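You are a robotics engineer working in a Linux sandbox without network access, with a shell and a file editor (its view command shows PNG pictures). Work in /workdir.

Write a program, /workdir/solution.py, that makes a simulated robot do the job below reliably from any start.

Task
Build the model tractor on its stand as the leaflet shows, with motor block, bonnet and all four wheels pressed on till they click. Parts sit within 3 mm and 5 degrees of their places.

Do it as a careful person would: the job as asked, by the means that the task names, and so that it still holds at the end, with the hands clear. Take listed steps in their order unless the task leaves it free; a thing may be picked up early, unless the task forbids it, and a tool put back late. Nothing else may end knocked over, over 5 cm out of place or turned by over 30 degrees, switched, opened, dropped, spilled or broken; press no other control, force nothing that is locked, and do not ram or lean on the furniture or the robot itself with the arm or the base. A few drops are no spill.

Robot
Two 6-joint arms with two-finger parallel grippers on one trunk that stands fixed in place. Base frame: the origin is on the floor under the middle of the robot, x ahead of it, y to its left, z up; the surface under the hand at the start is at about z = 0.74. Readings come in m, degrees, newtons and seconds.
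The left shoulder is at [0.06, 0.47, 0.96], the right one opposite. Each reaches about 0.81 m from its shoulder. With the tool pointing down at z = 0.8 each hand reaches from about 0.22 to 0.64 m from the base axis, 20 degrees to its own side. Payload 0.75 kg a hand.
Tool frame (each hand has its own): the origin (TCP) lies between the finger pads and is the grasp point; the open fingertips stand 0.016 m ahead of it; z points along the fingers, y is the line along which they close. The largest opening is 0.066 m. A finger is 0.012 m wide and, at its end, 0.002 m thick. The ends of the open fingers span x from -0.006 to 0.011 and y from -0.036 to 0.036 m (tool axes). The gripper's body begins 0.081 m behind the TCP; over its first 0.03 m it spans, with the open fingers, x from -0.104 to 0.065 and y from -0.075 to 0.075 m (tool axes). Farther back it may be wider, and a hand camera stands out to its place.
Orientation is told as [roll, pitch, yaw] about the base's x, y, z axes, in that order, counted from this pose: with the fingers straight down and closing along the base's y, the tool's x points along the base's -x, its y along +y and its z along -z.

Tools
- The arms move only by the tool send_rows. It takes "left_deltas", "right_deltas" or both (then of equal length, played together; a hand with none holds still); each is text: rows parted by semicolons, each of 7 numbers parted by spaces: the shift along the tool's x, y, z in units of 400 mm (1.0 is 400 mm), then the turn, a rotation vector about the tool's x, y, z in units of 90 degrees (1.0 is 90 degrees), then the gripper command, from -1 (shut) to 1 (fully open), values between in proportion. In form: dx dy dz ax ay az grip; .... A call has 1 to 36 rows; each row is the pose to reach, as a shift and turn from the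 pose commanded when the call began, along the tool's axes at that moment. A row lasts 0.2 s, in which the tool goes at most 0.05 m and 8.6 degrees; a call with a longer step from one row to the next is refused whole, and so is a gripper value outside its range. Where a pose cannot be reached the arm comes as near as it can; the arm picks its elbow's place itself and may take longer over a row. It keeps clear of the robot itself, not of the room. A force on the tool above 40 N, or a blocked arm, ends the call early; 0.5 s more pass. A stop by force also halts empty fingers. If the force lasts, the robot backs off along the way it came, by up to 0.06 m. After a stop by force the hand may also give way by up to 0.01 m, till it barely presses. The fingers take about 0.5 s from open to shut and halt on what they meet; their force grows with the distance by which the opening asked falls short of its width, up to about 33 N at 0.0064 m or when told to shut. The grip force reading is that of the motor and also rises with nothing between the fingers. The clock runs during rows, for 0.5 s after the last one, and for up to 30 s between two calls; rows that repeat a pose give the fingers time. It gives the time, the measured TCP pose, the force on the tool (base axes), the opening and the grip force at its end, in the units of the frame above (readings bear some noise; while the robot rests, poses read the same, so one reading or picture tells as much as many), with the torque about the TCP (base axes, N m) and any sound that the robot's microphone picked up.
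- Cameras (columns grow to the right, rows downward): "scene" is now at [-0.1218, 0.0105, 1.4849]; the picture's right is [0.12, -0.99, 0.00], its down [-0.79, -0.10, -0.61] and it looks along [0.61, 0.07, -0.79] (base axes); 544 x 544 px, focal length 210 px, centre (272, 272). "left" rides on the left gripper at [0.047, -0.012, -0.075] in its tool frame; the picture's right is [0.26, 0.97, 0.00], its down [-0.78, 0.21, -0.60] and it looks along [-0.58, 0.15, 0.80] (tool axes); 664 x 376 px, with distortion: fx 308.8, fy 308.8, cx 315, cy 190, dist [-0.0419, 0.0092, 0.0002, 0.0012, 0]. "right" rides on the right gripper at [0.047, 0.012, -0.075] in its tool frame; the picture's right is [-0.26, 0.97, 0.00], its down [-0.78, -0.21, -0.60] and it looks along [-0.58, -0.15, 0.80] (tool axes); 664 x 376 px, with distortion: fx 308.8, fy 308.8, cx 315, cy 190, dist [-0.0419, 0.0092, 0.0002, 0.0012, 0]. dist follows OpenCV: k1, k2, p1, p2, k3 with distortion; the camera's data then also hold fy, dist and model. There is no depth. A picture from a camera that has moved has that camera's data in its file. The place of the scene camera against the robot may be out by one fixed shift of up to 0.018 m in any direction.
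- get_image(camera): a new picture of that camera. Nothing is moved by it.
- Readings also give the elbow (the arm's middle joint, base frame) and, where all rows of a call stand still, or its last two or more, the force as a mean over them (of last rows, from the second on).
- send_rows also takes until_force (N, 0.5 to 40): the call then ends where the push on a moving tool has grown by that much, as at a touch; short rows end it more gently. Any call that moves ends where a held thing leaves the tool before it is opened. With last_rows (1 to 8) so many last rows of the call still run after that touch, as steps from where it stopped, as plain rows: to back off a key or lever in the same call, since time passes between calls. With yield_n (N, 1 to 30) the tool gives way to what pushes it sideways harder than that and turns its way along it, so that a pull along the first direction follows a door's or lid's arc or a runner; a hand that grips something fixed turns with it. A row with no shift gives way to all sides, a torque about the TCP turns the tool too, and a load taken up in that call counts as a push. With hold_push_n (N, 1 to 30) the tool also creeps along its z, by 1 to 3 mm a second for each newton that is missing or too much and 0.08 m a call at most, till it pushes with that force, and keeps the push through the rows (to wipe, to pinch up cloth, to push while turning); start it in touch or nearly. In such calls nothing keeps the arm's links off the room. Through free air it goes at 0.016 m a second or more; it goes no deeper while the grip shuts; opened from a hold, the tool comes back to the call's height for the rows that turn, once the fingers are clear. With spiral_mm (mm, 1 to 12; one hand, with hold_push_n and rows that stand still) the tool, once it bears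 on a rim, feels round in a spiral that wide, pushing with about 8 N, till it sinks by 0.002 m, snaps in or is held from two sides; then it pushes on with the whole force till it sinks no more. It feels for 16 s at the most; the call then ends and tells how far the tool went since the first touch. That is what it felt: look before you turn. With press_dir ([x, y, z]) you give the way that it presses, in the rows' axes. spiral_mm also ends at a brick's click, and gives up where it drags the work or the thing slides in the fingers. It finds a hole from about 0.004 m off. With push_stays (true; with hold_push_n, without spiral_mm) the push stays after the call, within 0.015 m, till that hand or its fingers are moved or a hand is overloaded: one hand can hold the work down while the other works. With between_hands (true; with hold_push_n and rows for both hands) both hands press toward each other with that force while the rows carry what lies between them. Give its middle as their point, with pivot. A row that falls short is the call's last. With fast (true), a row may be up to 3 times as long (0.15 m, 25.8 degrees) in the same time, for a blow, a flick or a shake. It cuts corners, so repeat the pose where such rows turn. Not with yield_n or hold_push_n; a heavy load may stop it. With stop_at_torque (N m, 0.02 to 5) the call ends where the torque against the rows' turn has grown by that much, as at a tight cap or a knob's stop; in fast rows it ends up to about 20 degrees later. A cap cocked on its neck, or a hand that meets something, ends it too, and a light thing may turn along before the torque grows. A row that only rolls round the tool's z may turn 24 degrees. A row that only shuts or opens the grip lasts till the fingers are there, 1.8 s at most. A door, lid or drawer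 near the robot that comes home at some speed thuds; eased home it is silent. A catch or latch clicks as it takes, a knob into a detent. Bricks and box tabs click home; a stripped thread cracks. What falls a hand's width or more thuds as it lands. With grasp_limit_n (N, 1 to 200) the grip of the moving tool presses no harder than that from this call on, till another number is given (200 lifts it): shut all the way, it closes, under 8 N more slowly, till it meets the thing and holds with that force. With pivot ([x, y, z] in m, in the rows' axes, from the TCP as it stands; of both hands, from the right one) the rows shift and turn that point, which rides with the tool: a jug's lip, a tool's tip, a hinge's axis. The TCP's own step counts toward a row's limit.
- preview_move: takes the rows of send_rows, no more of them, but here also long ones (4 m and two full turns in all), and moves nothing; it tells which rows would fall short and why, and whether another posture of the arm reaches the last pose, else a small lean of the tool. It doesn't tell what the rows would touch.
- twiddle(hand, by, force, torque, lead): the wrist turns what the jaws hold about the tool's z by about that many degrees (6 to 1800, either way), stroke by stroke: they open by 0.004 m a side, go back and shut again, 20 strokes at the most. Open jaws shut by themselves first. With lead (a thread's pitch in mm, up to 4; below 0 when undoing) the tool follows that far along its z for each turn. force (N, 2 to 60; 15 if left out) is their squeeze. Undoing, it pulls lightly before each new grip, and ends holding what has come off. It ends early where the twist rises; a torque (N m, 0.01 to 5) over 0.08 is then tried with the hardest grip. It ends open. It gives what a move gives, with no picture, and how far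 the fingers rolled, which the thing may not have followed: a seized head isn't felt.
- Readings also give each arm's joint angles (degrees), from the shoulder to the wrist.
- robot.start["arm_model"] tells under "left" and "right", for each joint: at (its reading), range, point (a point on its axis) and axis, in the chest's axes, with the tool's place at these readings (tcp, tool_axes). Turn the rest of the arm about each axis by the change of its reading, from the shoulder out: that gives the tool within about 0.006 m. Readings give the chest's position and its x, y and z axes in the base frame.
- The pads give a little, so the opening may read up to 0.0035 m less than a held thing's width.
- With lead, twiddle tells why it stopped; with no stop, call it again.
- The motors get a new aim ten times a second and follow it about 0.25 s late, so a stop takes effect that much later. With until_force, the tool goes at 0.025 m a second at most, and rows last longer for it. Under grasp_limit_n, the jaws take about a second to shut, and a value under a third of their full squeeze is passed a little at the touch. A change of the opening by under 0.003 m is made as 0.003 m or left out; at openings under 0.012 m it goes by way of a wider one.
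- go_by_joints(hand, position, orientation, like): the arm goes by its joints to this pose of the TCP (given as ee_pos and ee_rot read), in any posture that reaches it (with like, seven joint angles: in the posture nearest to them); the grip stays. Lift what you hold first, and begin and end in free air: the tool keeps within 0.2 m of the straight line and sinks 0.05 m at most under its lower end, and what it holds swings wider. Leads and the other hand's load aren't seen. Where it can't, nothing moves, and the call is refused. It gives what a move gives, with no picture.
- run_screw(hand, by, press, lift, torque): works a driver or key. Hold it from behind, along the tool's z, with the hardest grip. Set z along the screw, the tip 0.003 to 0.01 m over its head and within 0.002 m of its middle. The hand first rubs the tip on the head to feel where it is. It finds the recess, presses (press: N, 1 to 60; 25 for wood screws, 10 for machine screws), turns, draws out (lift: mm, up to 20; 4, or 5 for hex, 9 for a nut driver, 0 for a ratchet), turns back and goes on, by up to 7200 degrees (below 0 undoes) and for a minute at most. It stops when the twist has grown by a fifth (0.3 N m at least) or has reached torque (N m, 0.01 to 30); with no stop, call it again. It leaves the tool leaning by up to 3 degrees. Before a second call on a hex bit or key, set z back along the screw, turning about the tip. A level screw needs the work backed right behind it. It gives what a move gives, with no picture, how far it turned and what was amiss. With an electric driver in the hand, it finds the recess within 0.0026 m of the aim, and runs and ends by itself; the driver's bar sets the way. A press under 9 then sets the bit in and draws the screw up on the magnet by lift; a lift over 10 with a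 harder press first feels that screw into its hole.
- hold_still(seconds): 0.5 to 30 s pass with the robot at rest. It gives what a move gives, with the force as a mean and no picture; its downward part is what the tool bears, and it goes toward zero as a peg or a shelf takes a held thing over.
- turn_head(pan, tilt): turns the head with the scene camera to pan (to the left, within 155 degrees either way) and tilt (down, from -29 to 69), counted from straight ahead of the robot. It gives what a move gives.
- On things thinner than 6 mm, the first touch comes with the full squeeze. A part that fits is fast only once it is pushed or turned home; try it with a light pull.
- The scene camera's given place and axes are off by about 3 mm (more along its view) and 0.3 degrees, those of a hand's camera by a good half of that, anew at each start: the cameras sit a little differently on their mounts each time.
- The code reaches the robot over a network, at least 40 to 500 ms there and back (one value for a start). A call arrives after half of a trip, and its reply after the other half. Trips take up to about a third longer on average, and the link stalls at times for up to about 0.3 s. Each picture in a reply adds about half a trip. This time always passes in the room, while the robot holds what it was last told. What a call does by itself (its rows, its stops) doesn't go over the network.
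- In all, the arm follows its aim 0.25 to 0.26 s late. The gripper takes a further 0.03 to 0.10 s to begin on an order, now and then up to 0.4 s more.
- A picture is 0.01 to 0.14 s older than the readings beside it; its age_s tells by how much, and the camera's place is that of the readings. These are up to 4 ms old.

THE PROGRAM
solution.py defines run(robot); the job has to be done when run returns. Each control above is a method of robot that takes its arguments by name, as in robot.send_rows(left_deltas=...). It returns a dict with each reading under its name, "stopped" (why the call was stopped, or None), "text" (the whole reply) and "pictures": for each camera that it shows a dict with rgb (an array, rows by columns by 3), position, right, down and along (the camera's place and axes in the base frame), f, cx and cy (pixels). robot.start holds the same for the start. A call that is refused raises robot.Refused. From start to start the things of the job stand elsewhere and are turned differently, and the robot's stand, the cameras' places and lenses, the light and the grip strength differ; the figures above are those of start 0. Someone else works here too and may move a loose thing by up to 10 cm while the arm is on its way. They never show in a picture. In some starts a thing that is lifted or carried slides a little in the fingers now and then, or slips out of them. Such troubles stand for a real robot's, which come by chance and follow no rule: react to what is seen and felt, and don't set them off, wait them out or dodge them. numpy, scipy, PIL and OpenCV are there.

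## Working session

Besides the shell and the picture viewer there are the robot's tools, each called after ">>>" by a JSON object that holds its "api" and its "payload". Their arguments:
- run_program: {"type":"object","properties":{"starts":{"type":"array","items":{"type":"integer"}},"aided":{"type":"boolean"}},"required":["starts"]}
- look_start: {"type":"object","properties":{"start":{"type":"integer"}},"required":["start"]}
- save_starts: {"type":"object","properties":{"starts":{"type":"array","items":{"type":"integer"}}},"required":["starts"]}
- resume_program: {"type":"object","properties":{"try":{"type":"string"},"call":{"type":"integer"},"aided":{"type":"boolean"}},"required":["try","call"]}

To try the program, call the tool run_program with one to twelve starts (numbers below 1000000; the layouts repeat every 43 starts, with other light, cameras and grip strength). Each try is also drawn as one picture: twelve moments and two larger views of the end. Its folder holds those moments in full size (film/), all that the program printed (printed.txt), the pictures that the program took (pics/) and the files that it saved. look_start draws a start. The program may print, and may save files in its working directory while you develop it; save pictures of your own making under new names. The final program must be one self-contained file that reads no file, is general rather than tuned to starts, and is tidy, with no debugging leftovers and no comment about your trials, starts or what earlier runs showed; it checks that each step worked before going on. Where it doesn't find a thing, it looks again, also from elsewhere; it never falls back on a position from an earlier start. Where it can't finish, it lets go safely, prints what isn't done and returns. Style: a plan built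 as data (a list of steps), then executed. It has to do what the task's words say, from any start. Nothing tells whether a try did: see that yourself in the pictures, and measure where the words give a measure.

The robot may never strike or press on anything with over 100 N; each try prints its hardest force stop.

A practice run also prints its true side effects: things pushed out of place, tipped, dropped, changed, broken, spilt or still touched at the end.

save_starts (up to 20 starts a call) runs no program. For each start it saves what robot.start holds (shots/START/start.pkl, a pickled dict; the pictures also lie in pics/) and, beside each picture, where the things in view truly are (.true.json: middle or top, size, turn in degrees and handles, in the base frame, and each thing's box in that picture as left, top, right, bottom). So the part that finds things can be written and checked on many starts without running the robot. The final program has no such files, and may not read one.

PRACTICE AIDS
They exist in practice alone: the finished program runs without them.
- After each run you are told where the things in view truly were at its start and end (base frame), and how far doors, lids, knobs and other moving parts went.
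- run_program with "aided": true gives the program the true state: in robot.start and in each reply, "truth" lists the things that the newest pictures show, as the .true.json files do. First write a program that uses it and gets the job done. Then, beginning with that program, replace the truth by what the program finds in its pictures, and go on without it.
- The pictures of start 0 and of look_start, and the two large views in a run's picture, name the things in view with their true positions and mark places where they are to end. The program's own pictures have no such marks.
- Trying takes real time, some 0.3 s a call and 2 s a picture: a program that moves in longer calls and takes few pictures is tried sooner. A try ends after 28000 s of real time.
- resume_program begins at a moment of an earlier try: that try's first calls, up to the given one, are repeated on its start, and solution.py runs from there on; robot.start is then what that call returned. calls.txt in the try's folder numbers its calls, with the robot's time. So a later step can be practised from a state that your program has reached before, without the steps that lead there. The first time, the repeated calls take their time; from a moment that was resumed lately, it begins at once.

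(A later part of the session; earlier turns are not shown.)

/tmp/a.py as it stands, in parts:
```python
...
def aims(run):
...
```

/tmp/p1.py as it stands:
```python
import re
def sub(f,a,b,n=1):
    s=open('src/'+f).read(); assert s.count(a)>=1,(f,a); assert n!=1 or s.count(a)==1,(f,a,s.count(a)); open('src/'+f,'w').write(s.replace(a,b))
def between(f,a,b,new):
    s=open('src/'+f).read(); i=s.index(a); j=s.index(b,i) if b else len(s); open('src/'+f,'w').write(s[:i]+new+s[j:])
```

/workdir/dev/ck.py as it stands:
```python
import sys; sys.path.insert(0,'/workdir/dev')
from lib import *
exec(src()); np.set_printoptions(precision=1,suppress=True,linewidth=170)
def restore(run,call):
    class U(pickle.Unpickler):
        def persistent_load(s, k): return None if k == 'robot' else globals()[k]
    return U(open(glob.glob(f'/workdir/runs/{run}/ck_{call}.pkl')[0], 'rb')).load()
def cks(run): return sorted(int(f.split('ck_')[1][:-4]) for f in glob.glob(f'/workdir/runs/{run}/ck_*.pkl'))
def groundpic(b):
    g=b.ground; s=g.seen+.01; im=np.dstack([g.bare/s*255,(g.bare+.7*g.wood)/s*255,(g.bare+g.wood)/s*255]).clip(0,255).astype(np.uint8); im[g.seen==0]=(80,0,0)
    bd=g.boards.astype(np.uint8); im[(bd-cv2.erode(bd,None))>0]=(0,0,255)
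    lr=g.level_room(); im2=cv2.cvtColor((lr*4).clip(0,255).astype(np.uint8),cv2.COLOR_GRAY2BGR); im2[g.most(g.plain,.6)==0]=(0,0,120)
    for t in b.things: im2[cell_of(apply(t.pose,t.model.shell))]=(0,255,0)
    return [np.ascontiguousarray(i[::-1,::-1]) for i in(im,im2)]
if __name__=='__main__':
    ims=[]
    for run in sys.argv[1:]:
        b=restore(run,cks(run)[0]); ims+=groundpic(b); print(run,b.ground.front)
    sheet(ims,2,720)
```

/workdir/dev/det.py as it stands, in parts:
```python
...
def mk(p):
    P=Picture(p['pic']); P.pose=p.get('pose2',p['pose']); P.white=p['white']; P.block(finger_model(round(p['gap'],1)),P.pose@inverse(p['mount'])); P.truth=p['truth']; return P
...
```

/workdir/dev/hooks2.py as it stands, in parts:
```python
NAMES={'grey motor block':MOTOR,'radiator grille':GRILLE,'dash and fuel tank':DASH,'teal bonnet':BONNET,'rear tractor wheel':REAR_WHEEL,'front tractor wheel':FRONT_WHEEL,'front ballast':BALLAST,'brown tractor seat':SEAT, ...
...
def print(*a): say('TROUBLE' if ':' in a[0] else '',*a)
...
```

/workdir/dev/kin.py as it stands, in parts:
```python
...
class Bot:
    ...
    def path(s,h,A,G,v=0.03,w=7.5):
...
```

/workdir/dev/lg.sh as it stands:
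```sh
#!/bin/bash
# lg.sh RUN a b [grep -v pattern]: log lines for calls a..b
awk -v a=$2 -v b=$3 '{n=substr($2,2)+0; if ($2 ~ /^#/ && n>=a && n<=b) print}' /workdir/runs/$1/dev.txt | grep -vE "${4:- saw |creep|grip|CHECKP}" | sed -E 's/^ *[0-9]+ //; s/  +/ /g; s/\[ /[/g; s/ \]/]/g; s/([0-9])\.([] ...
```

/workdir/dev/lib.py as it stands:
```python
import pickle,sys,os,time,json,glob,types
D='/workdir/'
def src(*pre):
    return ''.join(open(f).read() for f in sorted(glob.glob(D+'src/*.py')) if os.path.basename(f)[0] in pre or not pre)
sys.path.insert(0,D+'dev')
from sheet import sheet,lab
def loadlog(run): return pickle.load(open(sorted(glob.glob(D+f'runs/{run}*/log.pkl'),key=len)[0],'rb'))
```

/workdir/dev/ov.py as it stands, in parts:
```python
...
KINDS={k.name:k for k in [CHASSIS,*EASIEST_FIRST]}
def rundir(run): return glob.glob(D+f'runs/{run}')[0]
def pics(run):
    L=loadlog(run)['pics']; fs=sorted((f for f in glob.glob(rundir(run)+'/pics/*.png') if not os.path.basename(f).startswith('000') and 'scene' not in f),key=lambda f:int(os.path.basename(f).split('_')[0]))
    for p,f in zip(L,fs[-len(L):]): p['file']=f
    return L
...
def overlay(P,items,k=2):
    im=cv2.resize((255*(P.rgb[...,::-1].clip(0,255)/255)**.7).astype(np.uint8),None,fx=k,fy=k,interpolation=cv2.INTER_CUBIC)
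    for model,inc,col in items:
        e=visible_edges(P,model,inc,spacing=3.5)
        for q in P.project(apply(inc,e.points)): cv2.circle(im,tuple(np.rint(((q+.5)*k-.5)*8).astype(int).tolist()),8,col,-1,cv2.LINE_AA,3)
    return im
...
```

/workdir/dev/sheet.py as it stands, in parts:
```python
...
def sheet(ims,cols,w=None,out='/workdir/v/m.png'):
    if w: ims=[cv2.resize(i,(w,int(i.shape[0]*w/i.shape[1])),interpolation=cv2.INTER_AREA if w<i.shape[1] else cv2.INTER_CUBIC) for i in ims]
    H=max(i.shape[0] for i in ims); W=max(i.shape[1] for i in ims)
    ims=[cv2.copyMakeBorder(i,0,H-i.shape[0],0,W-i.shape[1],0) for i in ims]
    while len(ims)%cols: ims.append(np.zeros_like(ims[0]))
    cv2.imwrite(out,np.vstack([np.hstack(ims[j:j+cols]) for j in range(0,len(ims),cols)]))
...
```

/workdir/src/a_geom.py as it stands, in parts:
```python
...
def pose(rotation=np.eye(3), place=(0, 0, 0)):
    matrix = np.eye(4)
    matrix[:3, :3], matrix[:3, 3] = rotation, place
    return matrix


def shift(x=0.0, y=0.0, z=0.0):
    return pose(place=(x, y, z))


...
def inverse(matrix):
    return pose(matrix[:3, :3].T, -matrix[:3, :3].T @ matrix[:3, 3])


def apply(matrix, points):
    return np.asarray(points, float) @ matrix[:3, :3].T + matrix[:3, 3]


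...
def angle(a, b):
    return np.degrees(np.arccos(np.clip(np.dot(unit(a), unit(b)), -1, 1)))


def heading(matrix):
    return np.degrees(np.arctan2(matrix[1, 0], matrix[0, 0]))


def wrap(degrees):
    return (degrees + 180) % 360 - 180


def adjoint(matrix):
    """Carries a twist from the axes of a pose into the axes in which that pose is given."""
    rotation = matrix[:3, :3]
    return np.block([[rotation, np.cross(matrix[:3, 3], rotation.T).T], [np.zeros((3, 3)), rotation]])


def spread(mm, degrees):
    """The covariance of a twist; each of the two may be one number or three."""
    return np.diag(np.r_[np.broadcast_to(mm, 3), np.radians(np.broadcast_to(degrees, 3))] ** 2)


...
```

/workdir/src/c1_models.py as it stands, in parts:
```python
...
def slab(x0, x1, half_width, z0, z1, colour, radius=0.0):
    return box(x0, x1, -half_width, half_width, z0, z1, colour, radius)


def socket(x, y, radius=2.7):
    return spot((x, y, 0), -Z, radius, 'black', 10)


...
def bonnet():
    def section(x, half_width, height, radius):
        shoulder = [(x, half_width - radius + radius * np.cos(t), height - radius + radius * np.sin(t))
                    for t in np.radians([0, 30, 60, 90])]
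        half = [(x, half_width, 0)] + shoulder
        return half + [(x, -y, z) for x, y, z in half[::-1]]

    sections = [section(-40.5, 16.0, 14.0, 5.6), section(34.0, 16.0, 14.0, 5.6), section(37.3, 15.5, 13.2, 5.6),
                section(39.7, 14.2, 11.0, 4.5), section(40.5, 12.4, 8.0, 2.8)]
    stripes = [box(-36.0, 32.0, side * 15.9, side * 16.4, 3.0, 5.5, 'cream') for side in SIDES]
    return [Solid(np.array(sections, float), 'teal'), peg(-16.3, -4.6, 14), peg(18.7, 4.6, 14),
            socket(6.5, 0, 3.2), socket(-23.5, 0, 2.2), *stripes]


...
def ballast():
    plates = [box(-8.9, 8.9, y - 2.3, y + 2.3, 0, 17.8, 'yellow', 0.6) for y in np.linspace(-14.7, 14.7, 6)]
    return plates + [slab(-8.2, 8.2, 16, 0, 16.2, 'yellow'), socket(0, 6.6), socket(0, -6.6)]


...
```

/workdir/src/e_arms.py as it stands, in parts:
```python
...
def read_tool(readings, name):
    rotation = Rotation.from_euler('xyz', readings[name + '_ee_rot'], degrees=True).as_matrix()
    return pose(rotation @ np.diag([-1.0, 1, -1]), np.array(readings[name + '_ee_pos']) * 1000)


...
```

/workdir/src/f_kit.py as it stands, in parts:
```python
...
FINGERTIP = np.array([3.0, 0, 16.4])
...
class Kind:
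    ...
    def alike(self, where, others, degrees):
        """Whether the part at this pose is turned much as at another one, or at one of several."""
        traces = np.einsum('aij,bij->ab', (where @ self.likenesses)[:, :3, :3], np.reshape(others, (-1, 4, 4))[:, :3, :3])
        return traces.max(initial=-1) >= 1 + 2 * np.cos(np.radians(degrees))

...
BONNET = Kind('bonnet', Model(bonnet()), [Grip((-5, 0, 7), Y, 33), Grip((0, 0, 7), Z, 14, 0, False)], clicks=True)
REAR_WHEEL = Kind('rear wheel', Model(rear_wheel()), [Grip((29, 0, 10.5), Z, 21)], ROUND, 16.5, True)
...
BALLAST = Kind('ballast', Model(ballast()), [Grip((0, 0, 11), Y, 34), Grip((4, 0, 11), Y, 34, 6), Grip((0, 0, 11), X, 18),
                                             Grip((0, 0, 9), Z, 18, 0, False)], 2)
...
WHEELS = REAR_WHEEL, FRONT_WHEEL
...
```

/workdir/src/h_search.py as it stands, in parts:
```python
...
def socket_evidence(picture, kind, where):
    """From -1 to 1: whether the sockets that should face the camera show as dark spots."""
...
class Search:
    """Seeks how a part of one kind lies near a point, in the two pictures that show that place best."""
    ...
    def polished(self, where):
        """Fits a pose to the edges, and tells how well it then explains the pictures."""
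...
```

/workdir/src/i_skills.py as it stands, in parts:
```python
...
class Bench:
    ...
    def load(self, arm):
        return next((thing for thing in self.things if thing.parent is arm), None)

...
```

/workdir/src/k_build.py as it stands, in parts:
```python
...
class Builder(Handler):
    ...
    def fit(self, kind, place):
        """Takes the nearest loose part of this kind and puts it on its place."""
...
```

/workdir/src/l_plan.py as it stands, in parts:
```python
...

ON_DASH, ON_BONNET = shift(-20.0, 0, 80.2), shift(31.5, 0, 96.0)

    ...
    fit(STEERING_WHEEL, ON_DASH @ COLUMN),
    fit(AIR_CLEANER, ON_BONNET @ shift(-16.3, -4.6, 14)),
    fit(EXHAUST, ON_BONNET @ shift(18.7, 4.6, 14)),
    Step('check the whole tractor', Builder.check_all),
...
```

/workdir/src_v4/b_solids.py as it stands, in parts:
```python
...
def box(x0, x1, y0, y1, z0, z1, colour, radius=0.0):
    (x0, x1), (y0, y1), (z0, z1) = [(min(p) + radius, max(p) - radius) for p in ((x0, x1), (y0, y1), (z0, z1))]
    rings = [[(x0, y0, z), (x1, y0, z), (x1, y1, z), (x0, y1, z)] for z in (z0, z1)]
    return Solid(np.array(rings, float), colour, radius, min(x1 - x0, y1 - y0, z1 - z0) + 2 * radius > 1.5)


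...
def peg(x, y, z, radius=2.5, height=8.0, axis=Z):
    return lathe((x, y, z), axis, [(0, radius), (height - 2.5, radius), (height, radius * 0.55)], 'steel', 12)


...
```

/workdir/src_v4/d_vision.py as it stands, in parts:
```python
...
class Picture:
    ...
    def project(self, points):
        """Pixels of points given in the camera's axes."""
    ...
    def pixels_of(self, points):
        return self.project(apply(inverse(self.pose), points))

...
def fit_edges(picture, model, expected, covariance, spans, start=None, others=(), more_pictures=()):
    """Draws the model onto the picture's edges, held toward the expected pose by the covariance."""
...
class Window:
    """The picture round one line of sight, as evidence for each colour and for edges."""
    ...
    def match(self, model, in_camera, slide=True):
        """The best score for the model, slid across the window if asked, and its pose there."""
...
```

View /workdir/v/m.png

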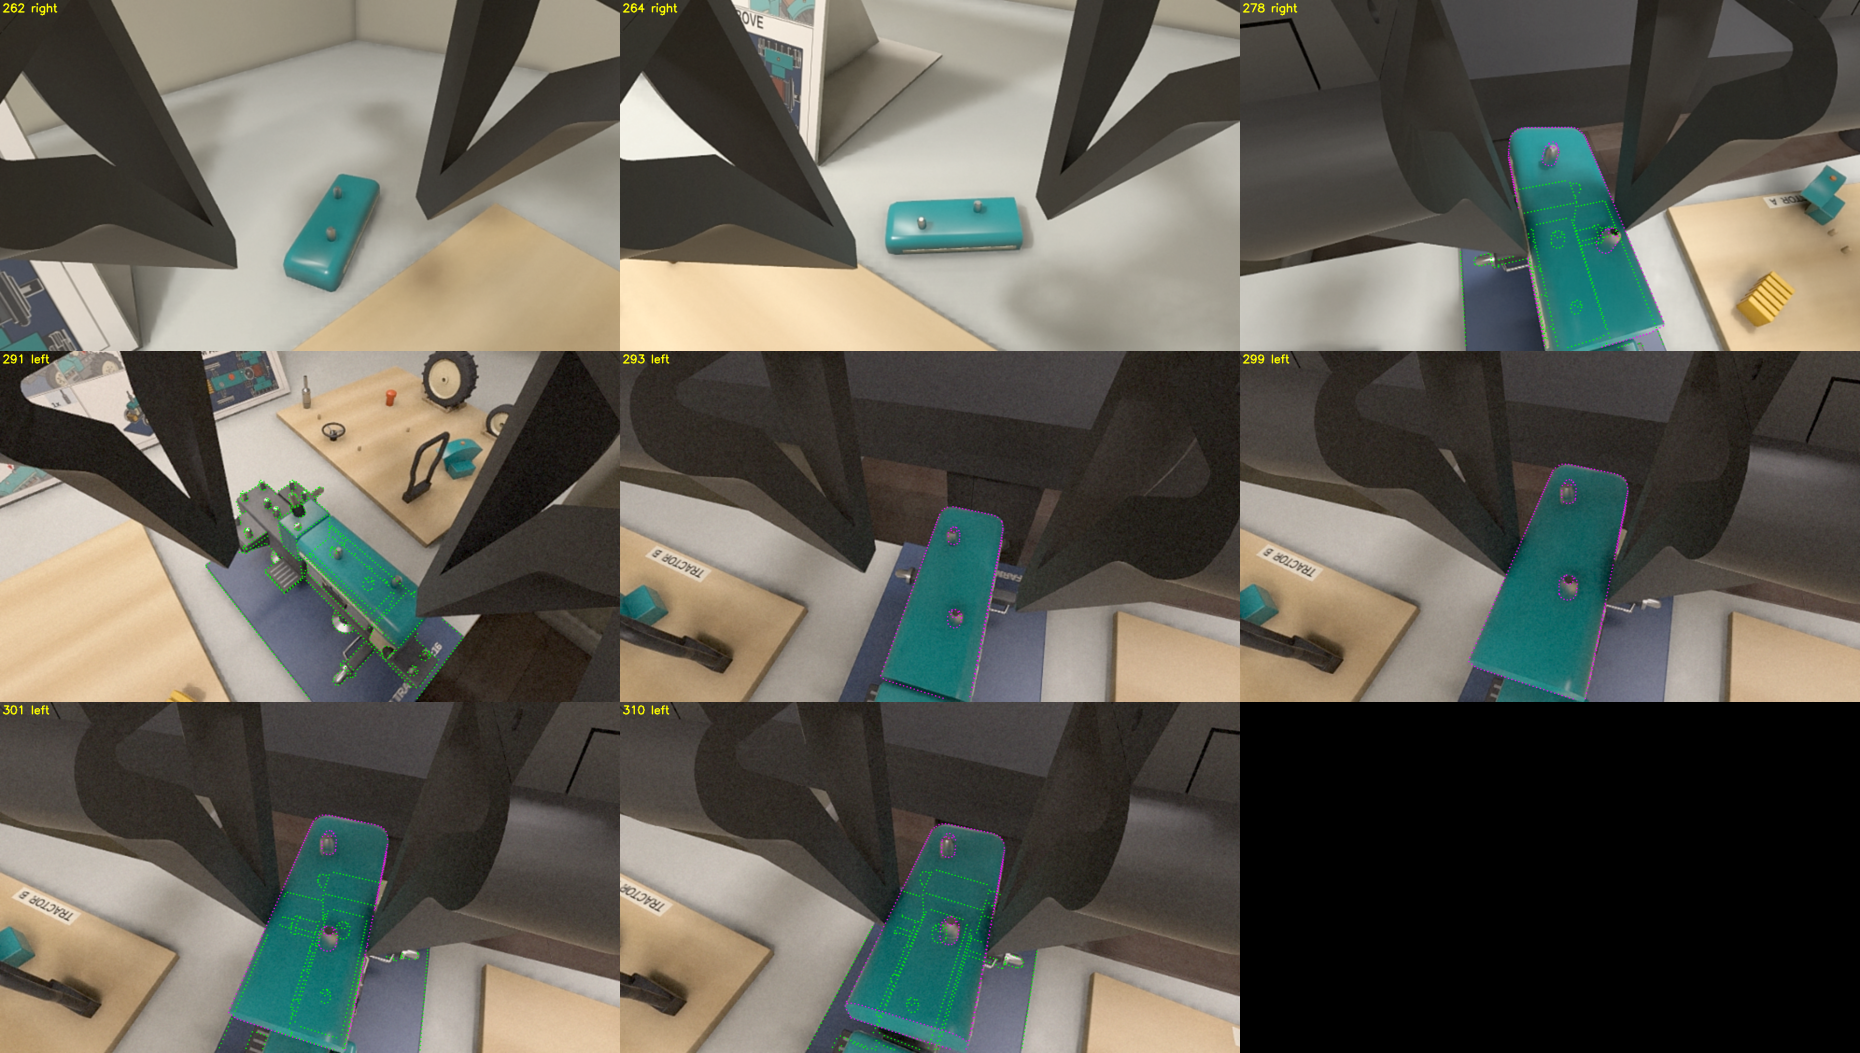

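```bash
cd /workdir; export OMP_NUM_THREADS=1; cat > /tmp/c.py <<'EOF'
import re,sys,glob,numpy as np,pickle
np.set_printoptions(precision=1,suppress=True,linewidth=200)
def nums(s): return [float(x) for x in re.findall(r'-?\d+\.?\d*',s)]
T={}
for d in sorted(glob.glob('/workdir/runs/01[56]_start*/dev.txt')):
    for l in open(d):
        m=re.match(r' *(\d+) #(\d+) +(.*)',l)
        if not m: continue
        t=m.group(3)
        if t.startswith('FITTING'): kind=t[8:].split(' left')[0].split(' right')[0]
        elif t.startswith('f.slide_on True'): T.setdefault(kind,[]).append(nums(t.split('[')[1].split(']')[0])+nums(t.split('[')[2].split(']')[0]))
for k,v in T.items(): print(k,len(v),np.median(v,0),np.std(v,0))
S={}
for d in sorted(glob.glob('/workdir/runs/01[56]_start*/log.pkl')):
    L=pickle.load(open(d,'rb')); seen={}
    for p in L['pics']:
        tr=p['truth'] or []; ch=[t for t in tr if 'chassis' in t['name']]
        if not ch or ch[0].get('tilt',0)>0: continue
        c=np.array(ch[0]['centre'])*1000; a=np.radians(ch[0]['yaw']-90); R=np.array([[np.cos(a),np.sin(a),0],[-np.sin(a),np.cos(a),0],[0,0,1]])
        for t in tr:
            q=R@(np.array(t['centre'])*1000-[c[0],c[1],740])
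            if abs(q[0])<100 and abs(q[1])<56 and 45<q[2]<140 and 'chassis' not in t['name']: seen[t['name'],q[1]>15,q[1]<-15]=q
    for (n,*_),q in seen.items(): S.setdefault(n,[]).append([q[0],abs(q[1]) if abs(q[1])>15 else q[1],q[2]])
for k,v in S.items():
    v=np.array(v); v=v[np.linalg.norm(v-np.median(v,0),axis=1)<2.5]; print(k,len(v),v.mean(0),v.std(0))
EOF
python3 /tmp/c.py
```

```text
motor block 13 [-0.5  0.   1.5  0.  -0.1  0.1] [0.6 0.5 0.6 0.6 1.1 0.3]
grille 12 [-0.1  0.1 -0.7  0.3  0.   0.2] [0.6 0.3 1.3 0.7 1.6 0.4]
dash 13 [ 0.2 -0.2  0.3  0.4  0.2 -0.1] [0.3 0.3 0.9 1.2 0.5 0.5]
bonnet 10 [ 0.3 -0.5  2.7 -0.5  0.2 -0.2] [1.  0.5 0.7 1.1 1.9 0.3]
rear wheel 38 [-0.3  0.   1.4  0.2 -0.3 -0.4] [0.8 0.7 0.7 1.  1.1 1.4]
front wheel 14 [ 0.   0.2  2.2 -0.6  0.2 -0.7] [0.6 0.6 1.6 1.7 0.8 1.2]
ballast 8 [ 0.6  0.1 -0.9 -0.1  0.5  0.2] [0.8 0.5 0.9 0.5 0.9 0.5]
seat 4 [-0.5  0.2 -0.2  0.3  0.8 -0.3] [1.9 0.8 0.9 3.4 3.4 0.4]
mudguard 13 [ 0.   0.   0.9 -0.1  0.   0.1] [0.6 1.2 0.6 0.7 0.6 0.6]
roll bar 3 [ 0.5 -0.4 -0.8 -0.7 -0.2 -0.2] [1.9 0.3 0.5 0.6 0.5 0.5]
steering wheel 3 [ 0.  -0.3  0.1  0.3  0.6 -0.3] [0.9 1.6 1.1 1.6 0.9 0.3]
air cleaner 3 [ 1.  -1.3 -1.7  0.2  0.3  0. ] [1.1 0.2 1.1 0.5 0.3 0.7]
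exhaust 2 [-1.3 -0.6 -0.2 -0.9  1.1 -0.3] [0.8 0.  0.4 0.3 0.5 1.5]
right front tractor axle 10 [58.  37.6 48. ] [0.4 0.5 0. ]
right rear tractor axle 14 [-59.9  42.1  66. ] [0.5 0.4 0. ]
grey motor block 13 [23.  0. 85.] [0.3 0.4 0. ]
radiator grille 12 [63.8  0.1 81. ] [0.4 0.7 0. ]
dash and fuel tank 13 [-20.4   0.2 102. ] [0.5 0.4 0. ]
teal bonnet 10 [ 32.6   0.1 107. ] [0.5 0.3 0. ]
rear tractor wheel 19 [-59.9  49.   66. ] [0.4 1.  0. ]
left rear tractor axle 7 [-59.9  42.   66. ] [0.4 0.2 0. ]
front tractor wheel 9 [57.9 43.4 48. ] [0.4 0.7 0. ]
front ballast 6 [87.2 -0.2 65. ] [0.2 0.6 0. ]
brown tractor seat 3 [-60.7   0.4  97. ] [0.4 0.5 0. ]
mudguard 9 [-60.1  33.1  97. ] [0.6 0.3 0. ]
left front tractor axle 8 [58.1 37.2 48. ] [0.3 0.7 0. ]
roll bar 2 [-85.    0.3 120. ] [0.  0.7 0. ]
steering wheel 3 [-30.3  -0.2 123. ] [0.5 0.3 0. ]
air cleaner 2 [ 17.4  -5.3 121. ] [0.4 0.3 0. ]
exhaust stack 2 [ 51.1   5.1 134. ] [0.1 0.1 0. ]
```

```bash
cd /workdir; export OMP_NUM_THREADS=1; cat > dev/st.py <<'EOF'
import sys,glob,pickle,numpy as np
for d in sorted(glob.glob(f'/workdir/runs/{sys.argv[1]}_start*/log.pkl')):
    L=pickle.load(open(d,'rb')); last=None; out=[]
    for p in L['pics']:
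        for t in p['truth'] or []:
            if 'chassis' in t['name']:
                c=np.r_[np.array(t['centre'][:2])*1000,t['yaw']]
                if last is None or abs(c-last).max()>2.5: out.append(f"#{p['call']}({c[0]:.0f},{c[1]:.0f},{c[2]:.0f}{' t%d'%t['tilt'] if t.get('tilt') else ''})"); last=c
    g=[l.split('->')[1].strip() for l in open(d.replace('log.pkl','dev.txt')) if ' stand [' in l]
    print(d.split('_start')[1].split('/')[0],g[:1],*out)
EOF
python3 dev/st.py 016; dev/lg.sh 016_start3 57 81 'saw|CHECKP' 150 | head
```

```text
0 ['[358.     0.49 739.97] front 208.0'] #5(418,-15,-90) #74(356,-1,-91)
12 ['[352.    -8.08 739.92] front 250.0'] #5(417,32,84) #75(345,-12,83) #204(346,-15,81) #284(345,-12,83)
14 ['[352.    29.53 739.92] front 202.0'] #5(372,22,72) #71(362,32,72)
19 ['[358.    -3.18 739.92] front 208.0'] #5(418,35,-90) #74(358,-5,-88)
2 ['[358.     4.62 739.96] front 256.0'] #5(468,-15,-90) #78(357,3,-91) #274(355,-4,-87)
26 ['[384.88  -8.4  739.91] front 205.0'] #5(387,-9,1) #179(384,-7,-1)
3 ['[372.   -23.96 739.94] front 298.0'] #5(543,13,84) #78(357,-38,82 t1) #122(353,-39,80 t1) #351(350,-41,80 t1)
33 ['[378.   -73.23 739.95] front 310.0'] #5(450,-71,-75) #75(379,-73,-75) #303(381,-76,-74)
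5 ['[358.    -3.04 739.95] front 256.0'] #5(468,-15,-90) #77(358,-7,-91)
7 ['[358.     2.77 739.94] front 256.0'] #5(468,-15,-90) #77(355,6,-89) #299(351,12,-91)
8 ['[372.     1.81 739.95] front 304.0'] #5(439,23,-91) #74(362,-3,-90 t1)
9 [] #5(466,-4,-98)
#57 < sightings front wheel [407 -354 773] 2997/0.49
#57 < survey
#57 ===== 1 draw the stand within reach
#57 stand [540.65 16.04 739.94] -6.07 -> [372 -23.96 739.94] front 298.0
#60 creep [0.1 0.9 0.6] 0.1
#61 creep [-0.6 1.1 -0.1] 0.3
#63 grip 0 gap 29.9 33.4
#63 < pick chassis@[541 16 784] tilt0 yaw-6
#74 grip 46 gap 46.2 1.3
#76 grip 66.0 gap 65.8 0.0
```

```bash
cd /workdir; export OMP_NUM_THREADS=1; cat > /tmp/b.py <<'EOF'
exec(open('/tmp/a.py').read().split("for run,ns in")[0])
for run,a,c in (('016_start3',63,76),('016_start8',63,72)):
    L,b,A=aims(run)
    for n in range(a,c):
        name,kw,rep=L['calls'][n-1]
        if name!='send_rows': continue
        arm=b.arms['right_deltas' in kw]
        t=read_tool(rep,arm.name)
        print(n,arm.name[0],apply(t,FINGERTIP).round(),(A[n][arm.name]-t)[:3,3].round(),np.round(rep[arm.name+'_ft_force']),(rep['stopped'] or '')[-40:])
EOF
python3 /tmp/b.py | sed -E 's/  +/ /g; s/\[ /[/g; s/ \]/]/g; s/([0-9])\.([] ])/\1\2/g'
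```

```text
63 l [526 13 807] [3 -4 9] [-5 6 3] 
64 l [515 14 806] [-29 -35 32] [22 -15 -8] 
65 l [504 13 806] [-41 -43 30] [20 -8 -9] 
66 l [487 7 806] [-47 -47 28] [21 -9 -6] 
67 l [464 -3 806] [-47 -43 27] [19 -7 -5] 
68 l [438 -10 805] [-45 -39 26] [19 -11 -5] 
69 l [409 -19 805] [-39 -32 26] [18 -13 -9] 
70 l [387 -20 804] [-40 -30 26] [18 -12 -8] 
71 l [373 -22 804] [-46 -32 26] [17 -10 -7] 
72 l [356 -28 804] [-41 -29 25] [12 -10 -6] 
73 l [335 -37 803] [22 5 22] [-3 -1 -8] 
74 l [349 -31 804] [9 -2 21] [2 -8 -4] 
75 l [320 -35 829] [1 -4 22] [4 -11 -3] 
63 l [424 25 796] [1 -4 6] [1 -0 8] 
64 l [416 26 797] [-35 -32 28] [22 -13 -8] 
65 l [401 21 797] [-43 -37 27] [20 -10 -9] 
66 l [384 15 797] [-48 -37 26] [19 -5 -5] 
67 l [363 8 797] [-47 -35 26] [18 -8 -17] 
68 l [345 -0 797] [-34 -27 26] [17 -11 -6] 
69 l [345 -0 796] [3 -6 22] [9 -15 -6] 
70 l [345 -0 797] [3 -6 22] [7 -12 -4] 
71 l [346 -1 829] [4 -6 26] [0 -0 -5] 
```

```bash
cd /workdir; export OMP_NUM_THREADS=1; cat > dev/wr.py <<'EOF'
# helpers: inspections of a run, with their pictures
import sys,re; ARGS=sys.argv[1:]; sys.argv=['x']
exec(open('/workdir/dev/ov.py').read().split("if __name__")[0])
exec('NAMES='+open('/workdir/dev/hooks2.py').read().split('\n')[0].split('=',1)[1])
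def inspections(run):
    L=pics(run); out=[]; first=None
    for l in open(rundir(run)+'/dev.txt'):
        m=re.match(r' *(\d+) #(\d+) +(.*)',l)
        if not m: continue
        n,t=int(m.group(2)),m.group(3)
        if t.startswith('ways'): first=n
        if t.startswith('< inspect True'):
            kind=KINDS[t[15:].split('@')[0]]; ps=[p for p in L if p['call']<=first][-2:]; more=[p for p in L if first<p['call']<=n]
            last=(more or ps)[-1]; fit=[f for f in last['fits'] if f[0]==kind.name]
            if not fit: continue
            where=last['pose2']@fit[0][1]; mid=apply(where,kind.model.middle)
            tr=[t for p in ps+more for t in p['truth'] or [] if NAMES.get(t['name']) is kind]
            if not tr: continue
            tr=min(tr,key=lambda t:np.linalg.norm(np.array(t['centre'])*1000-mid))
            out.append(dict(run=run,call=n,kind=kind,ps=ps,more=more,where=where,truth=tr))
    return out
EOF
cat > /tmp/d.py <<'EOF'
exec(open('/workdir/dev/wr.py').read())
for run in sorted(os.path.basename(d) for d in glob.glob(D+'runs/01[3456]_start*')):
    try: I=inspections(run)
    except Exception as e: print(run,e); continue
    for i in I:
        w=i['where']; t=i['truth']; tilt=angle(w[:3,2],Z); k=i['kind']
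        bad=abs(tilt-t.get('tilt',0))>30
        if not bad and tilt<30 and k.turns<3: bad=abs((heading(w)+90-t['yaw']+180/k.turns)%(360/k.turns)-180/k.turns)>30
        if bad or (k is BALLAST and t.get('tilt',0)>20): print(run,i['call'],k.name,'BAD' if bad else '','%.0f %.0f'%(tilt,wrap(heading(w)+90)),t.get('tilt'),t['yaw'],len(i['more']))
    print(run,len(I),end='; ')
EOF
python3 /tmp/d.py 2>&1 | tail -30
```

```text
013_start2 25; 013_start3 13; 013_start4 39; 013_start9 28; 014_start19 5; 014_start2 8; 014_start23 4; 014_start3 5; 015_start0 391 rear wheel BAD 1 -121 180 99.0 2
015_start0 423 rear wheel BAD 1 -91 180 99.0 2
015_start0 11; 015_start12 22; 015_start19 12; 015_start26 247 bonnet BAD 10 7 0 -175.0 2
015_start26 13; 015_start28 267 bonnet BAD 3 87 0 -93.0 2
015_start28 16; 015_start3 547 front wheel BAD 0 88 90 3.0 0
015_start3 567 front wheel BAD 1 88 90 3.0 0
015_start3 587 front wheel BAD 0 85 90 3.0 0
015_start3 607 front wheel BAD 1 86 90 3.0 0
015_start3 627 front wheel BAD 0 96 90 3.0 0
015_start3 647 front wheel BAD 0 91 90 3.0 0
015_start3 669 front wheel BAD 0 117 90 3.0 0
015_start3 689 front wheel BAD 0 -95 90 3.0 0
015_start3 709 front wheel BAD 1 -97 90 3.0 0
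015_start3 729 front wheel BAD 1 101 90 3.0 0
015_start3 749 front wheel BAD 0 -93 90 3.0 0
015_start3 23; 015_start33 18; 015_start36 0; 015_start38 16; 015_start4 13; 015_start5 11; 015_start9 8; 016_start0 88 ballast BAD 1 15 90 -165.0 2
016_start0 156 ballast BAD 2 -90 90 -91.0 0
016_start0 6; 016_start12 6; 016_start14 6; 016_start19 10; 016_start2 6; 016_start26 6; 016_start3 7; 016_start33 8; 016_start5 11; 016_start7 10; 016_start8 82 ballast  21 -117 21 60.0 0
016_start8 5; 016_start9 5; 
```

```bash
cd /workdir; export OMP_NUM_THREADS=1; cat > /tmp/d.py <<'EOF'
exec(open('/workdir/dev/wr.py').read())
ims=[]
for run,call in (('015_start3',547),('015_start0',391),('015_start26',247),('015_start28',267),('016_start0',88),('016_start0',156)):
    i=next(i for i in inspections(run) if i['call']==call); print(run,call,apply(i['where'],i['kind'].model.middle),i['truth']['centre'])
    for p in i['ps']+i['more'][-1:]:
        P=mk(p); u=P.pixels_of(apply(i['where'],i['kind'].model.middle)); r=int(i['kind'].model.reach*2.6)+10
        im=cv2.getRectSubPix(P.rgb[...,::-1].clip(0,255).astype(np.uint8),(2*r,2*r),tuple(u)); ims.append(lab(cv2.resize(im[::-1,::-1],(300,300),interpolation=cv2.INTER_CUBIC),f"{run[4:]} {p['call']}"))
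sheet(ims,6,300)
EOF
python3 /tmp/d.py 2>&1 | tail -30
```

```text
015_start3 547 [ 403.  -324.7  756.5] [0.398, 0.322, 0.773]
015_start0 391 [ 434.6 -210.7  751. ] [0.434, -0.214, 0.751]
015_start26 247 [ 487.7 -295.   760.7] [0.489, -0.297, 0.76]
015_start28 267 [ 506.1 -201.4  761.3] [0.509, -0.201, 0.76]
016_start0 88 [345.8  89.5 748. ] [0.347, 0.085, 0.749]
016_start0 156 [371.4 149.3 757.8] [0.373, 0.144, 0.758]
```

View /workdir/v/m.png

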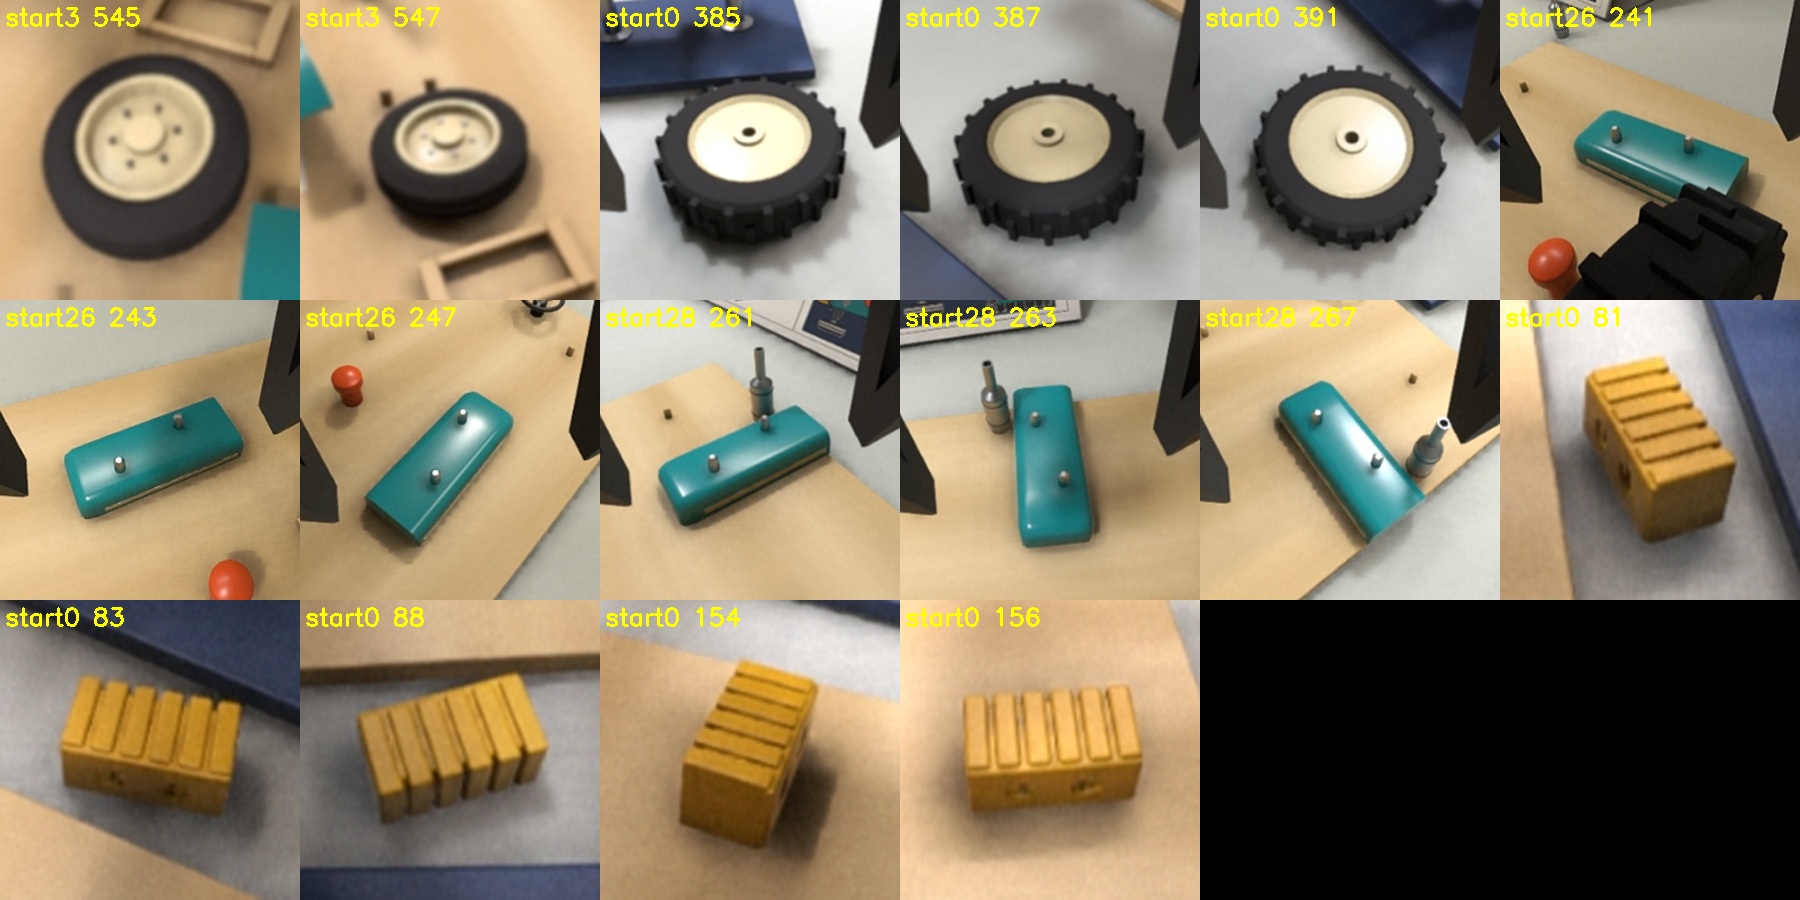

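```bash
cd /workdir; export OMP_NUM_THREADS=1; cat > /tmp/d.py <<'EOF'
exec(open('/workdir/dev/wr.py').read())
ims=[]
for run,calls,kind in (('016_start0',(90,96,164),BALLAST),('016_start14',(81,87),BALLAST),('016_start12',(266,),BALLAST),('016_start19',(229,235),BONNET),('016_start5',(261,),BONNET),('016_start7',(270,),BONNET)):
    for p in pics(run):
        f=[f for f in p['fits'] if f[0]==kind.name]
        if p['call'] not in calls or not f: continue
        P=mk(p); u=P.project(apply(f[0][1],kind.model.middle)); r=int(kind.model.reach*310/np.linalg.norm(apply(f[0][1],kind.model.middle))*1.1)
        for items in ([],[(kind.model,f[0][1],(255,0,255))])[:1+(kind is BONNET or len(ims)<2)]:
            im=overlay(P,items,4); im=cv2.getRectSubPix(im,(8*r,8*r),tuple(u*4+1.5)); ims.append(lab(cv2.resize(im[::-1,::-1],(380,380),interpolation=cv2.INTER_AREA),f"{run[4:]} {p['call']}"))
sheet(ims,5,380)
EOF
python3 /tmp/d.py 2>&1 | tail -30
```

```text
(no output)
```

View /workdir/v/m.png

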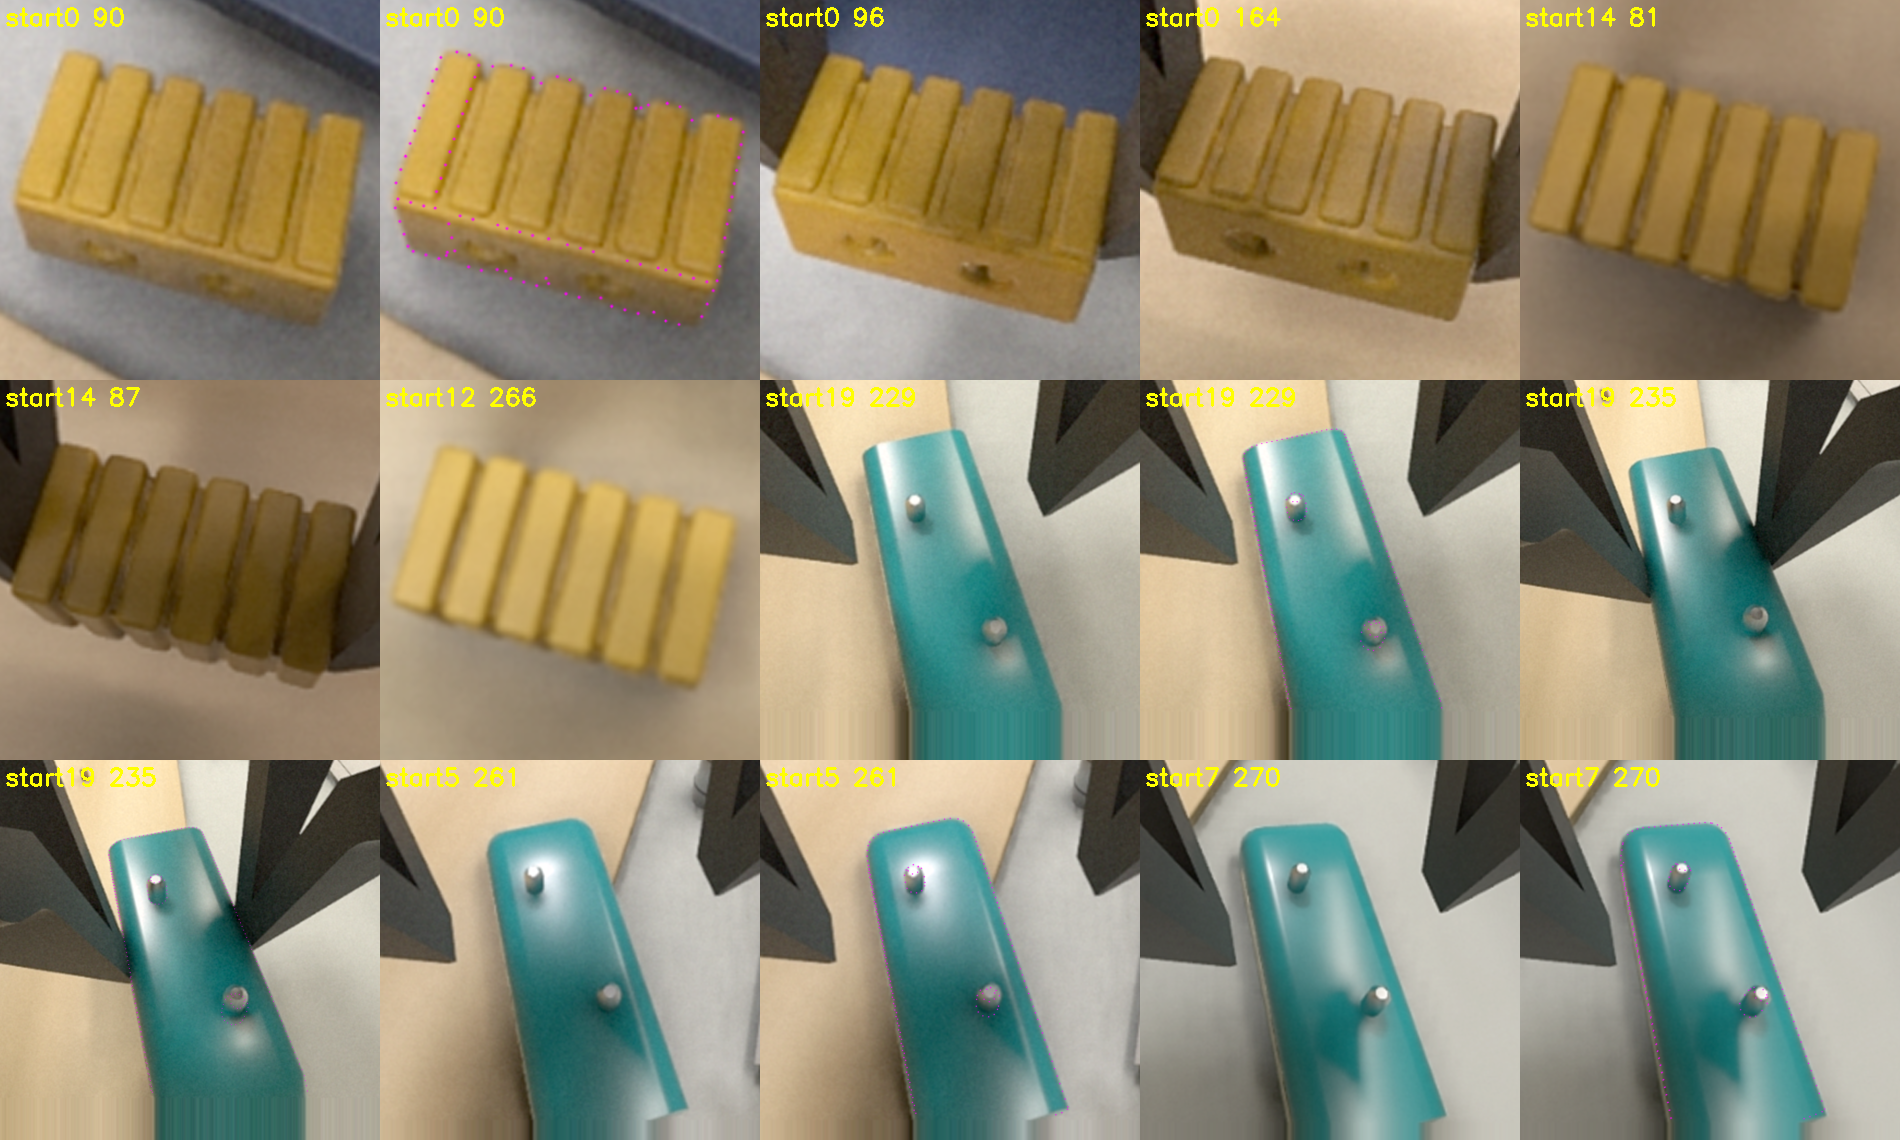

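```bash
cd /workdir; export OMP_NUM_THREADS=1 OPENBLAS_NUM_THREADS=1; cp -r src src_v5; python3 - <<'EOF'
exec(open('/tmp/p1.py').read())
sub('c1_models.py',"""    plates = [box(-8.9, 8.9, y - 2.3, y + 2.3, 0, 17.8, 'yellow', 0.6) for y in np.linspace(-14.7, 14.7, 6)]
    return plates + [slab(-8.2, 8.2, 16, 0, 16.2, 'yellow'), socket(0, 6.6), socket(0, -6.6)]""",
"""    plates = [box(-8.9, 8.9, y - 2.3, y + 2.3, 1.2, 17.8, 'yellow', 0.6) for y in np.linspace(-14.7, 14.7, 6)]
    return plates + [slab(-8.2, 8.2, 16, 0, 16.2, 'yellow'), slab(-8.9, 8.9, 17, 0, 1.6, 'yellow', 0.4), socket(0, 6.6), socket(0, -6.6)]""")
sub('c1_models.py',"peg(-16.3, -4.6, 14), peg(18.7, 4.6, 14),\n            socket(6.5, 0, 3.2), socket(-23.5, 0, 2.2)","peg(-15.8, -4.8, 14), peg(18.7, 4.8, 14),\n            socket(5.6, 0, 3.2), socket(-24.4, 0, 2.2)")
sub('l_plan.py',"shift(31.5, 0, 96.0)","shift(32.4, 0, 96.0)")
sub('l_plan.py',"shift(-16.3, -4.6, 14)","shift(-15.8, -4.8, 14)")
sub('l_plan.py',"shift(18.7, 4.6, 14)","shift(18.7, 4.8, 14)")
EOF
cat > dev/wd.py <<'EOF'
exec(open('/workdir/dev/wr.py').read())
out=[]; runs=sorted(os.path.basename(d) for d in glob.glob(D+'runs/01[3456]_start*'))[int(ARGS[0])::2]
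for run in runs:
    count={}
    for i in inspections(run):
        k=i['kind']; count[k]=count.get(k,0)+1
        if count[k]>(2 if k in WHEELS else 4) and not (run=='015_start0' and k is REAR_WHEEL): continue
        if k.name in('roll bar','steering wheel','exhaust','air cleaner'): continue
        for which in ('ps','more'):
            if len(i[which])<2: continue
            P=[mk(p) for p in i[which][-2:]]; s=Search(P,k,apply(i['where'],k.model.middle))
            if len(s.pictures)<2: continue
            ways=[]
            for flip in [np.eye(4)]+list(k.flips):
                w=s.polished(i['where']@flip); model=k.model
                if any(k.alike(w.pose,x['pose'],30) for x in ways): continue
                slack=adjoint(shift(*model.middle))@spread(1,1)@adjoint(shift(*model.middle)).T; per=[]
                for pic in s.pictures:
                    f=fit_edges(pic,model,inverse(pic.pose)@w.pose,slack,(3,2))
                    W=Window(pic,apply(f.in_camera,model.middle),model.reach+5,max(.8,model.reach/30)); full=W.match(model,f.in_camera,slide=False)[0]
                    W.edges*=0; col=W.match(model,f.in_camera,slide=False)[0]
                    per.append(dict(inc=f.in_camera,support=f.support,edges=f.edges,col=col,edge=full-col,sock=socket_evidence(pic,k,pic.pose@f.in_camera),pic=[p['call'] for p,q in zip(i[which][-2:],P) if q is pic][0]))
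                ways.append(dict(pose=w.pose,score=w.score,per=per))
            out.append(dict(run=run,call=i['call'],which=which,kind=k.name,where=i['where'],truth=i['truth'],ways=ways))
    pickle.dump(out,open(f'/tmp/wd{ARGS[0]}.pkl','wb'))
print('done')
EOF
for i in 0 1; do nohup python3 dev/wd.py $i > /tmp/wd$i.log 2>&1 & done; sleep 20; cat /tmp/wd?.log
```

```text
(no output)
```

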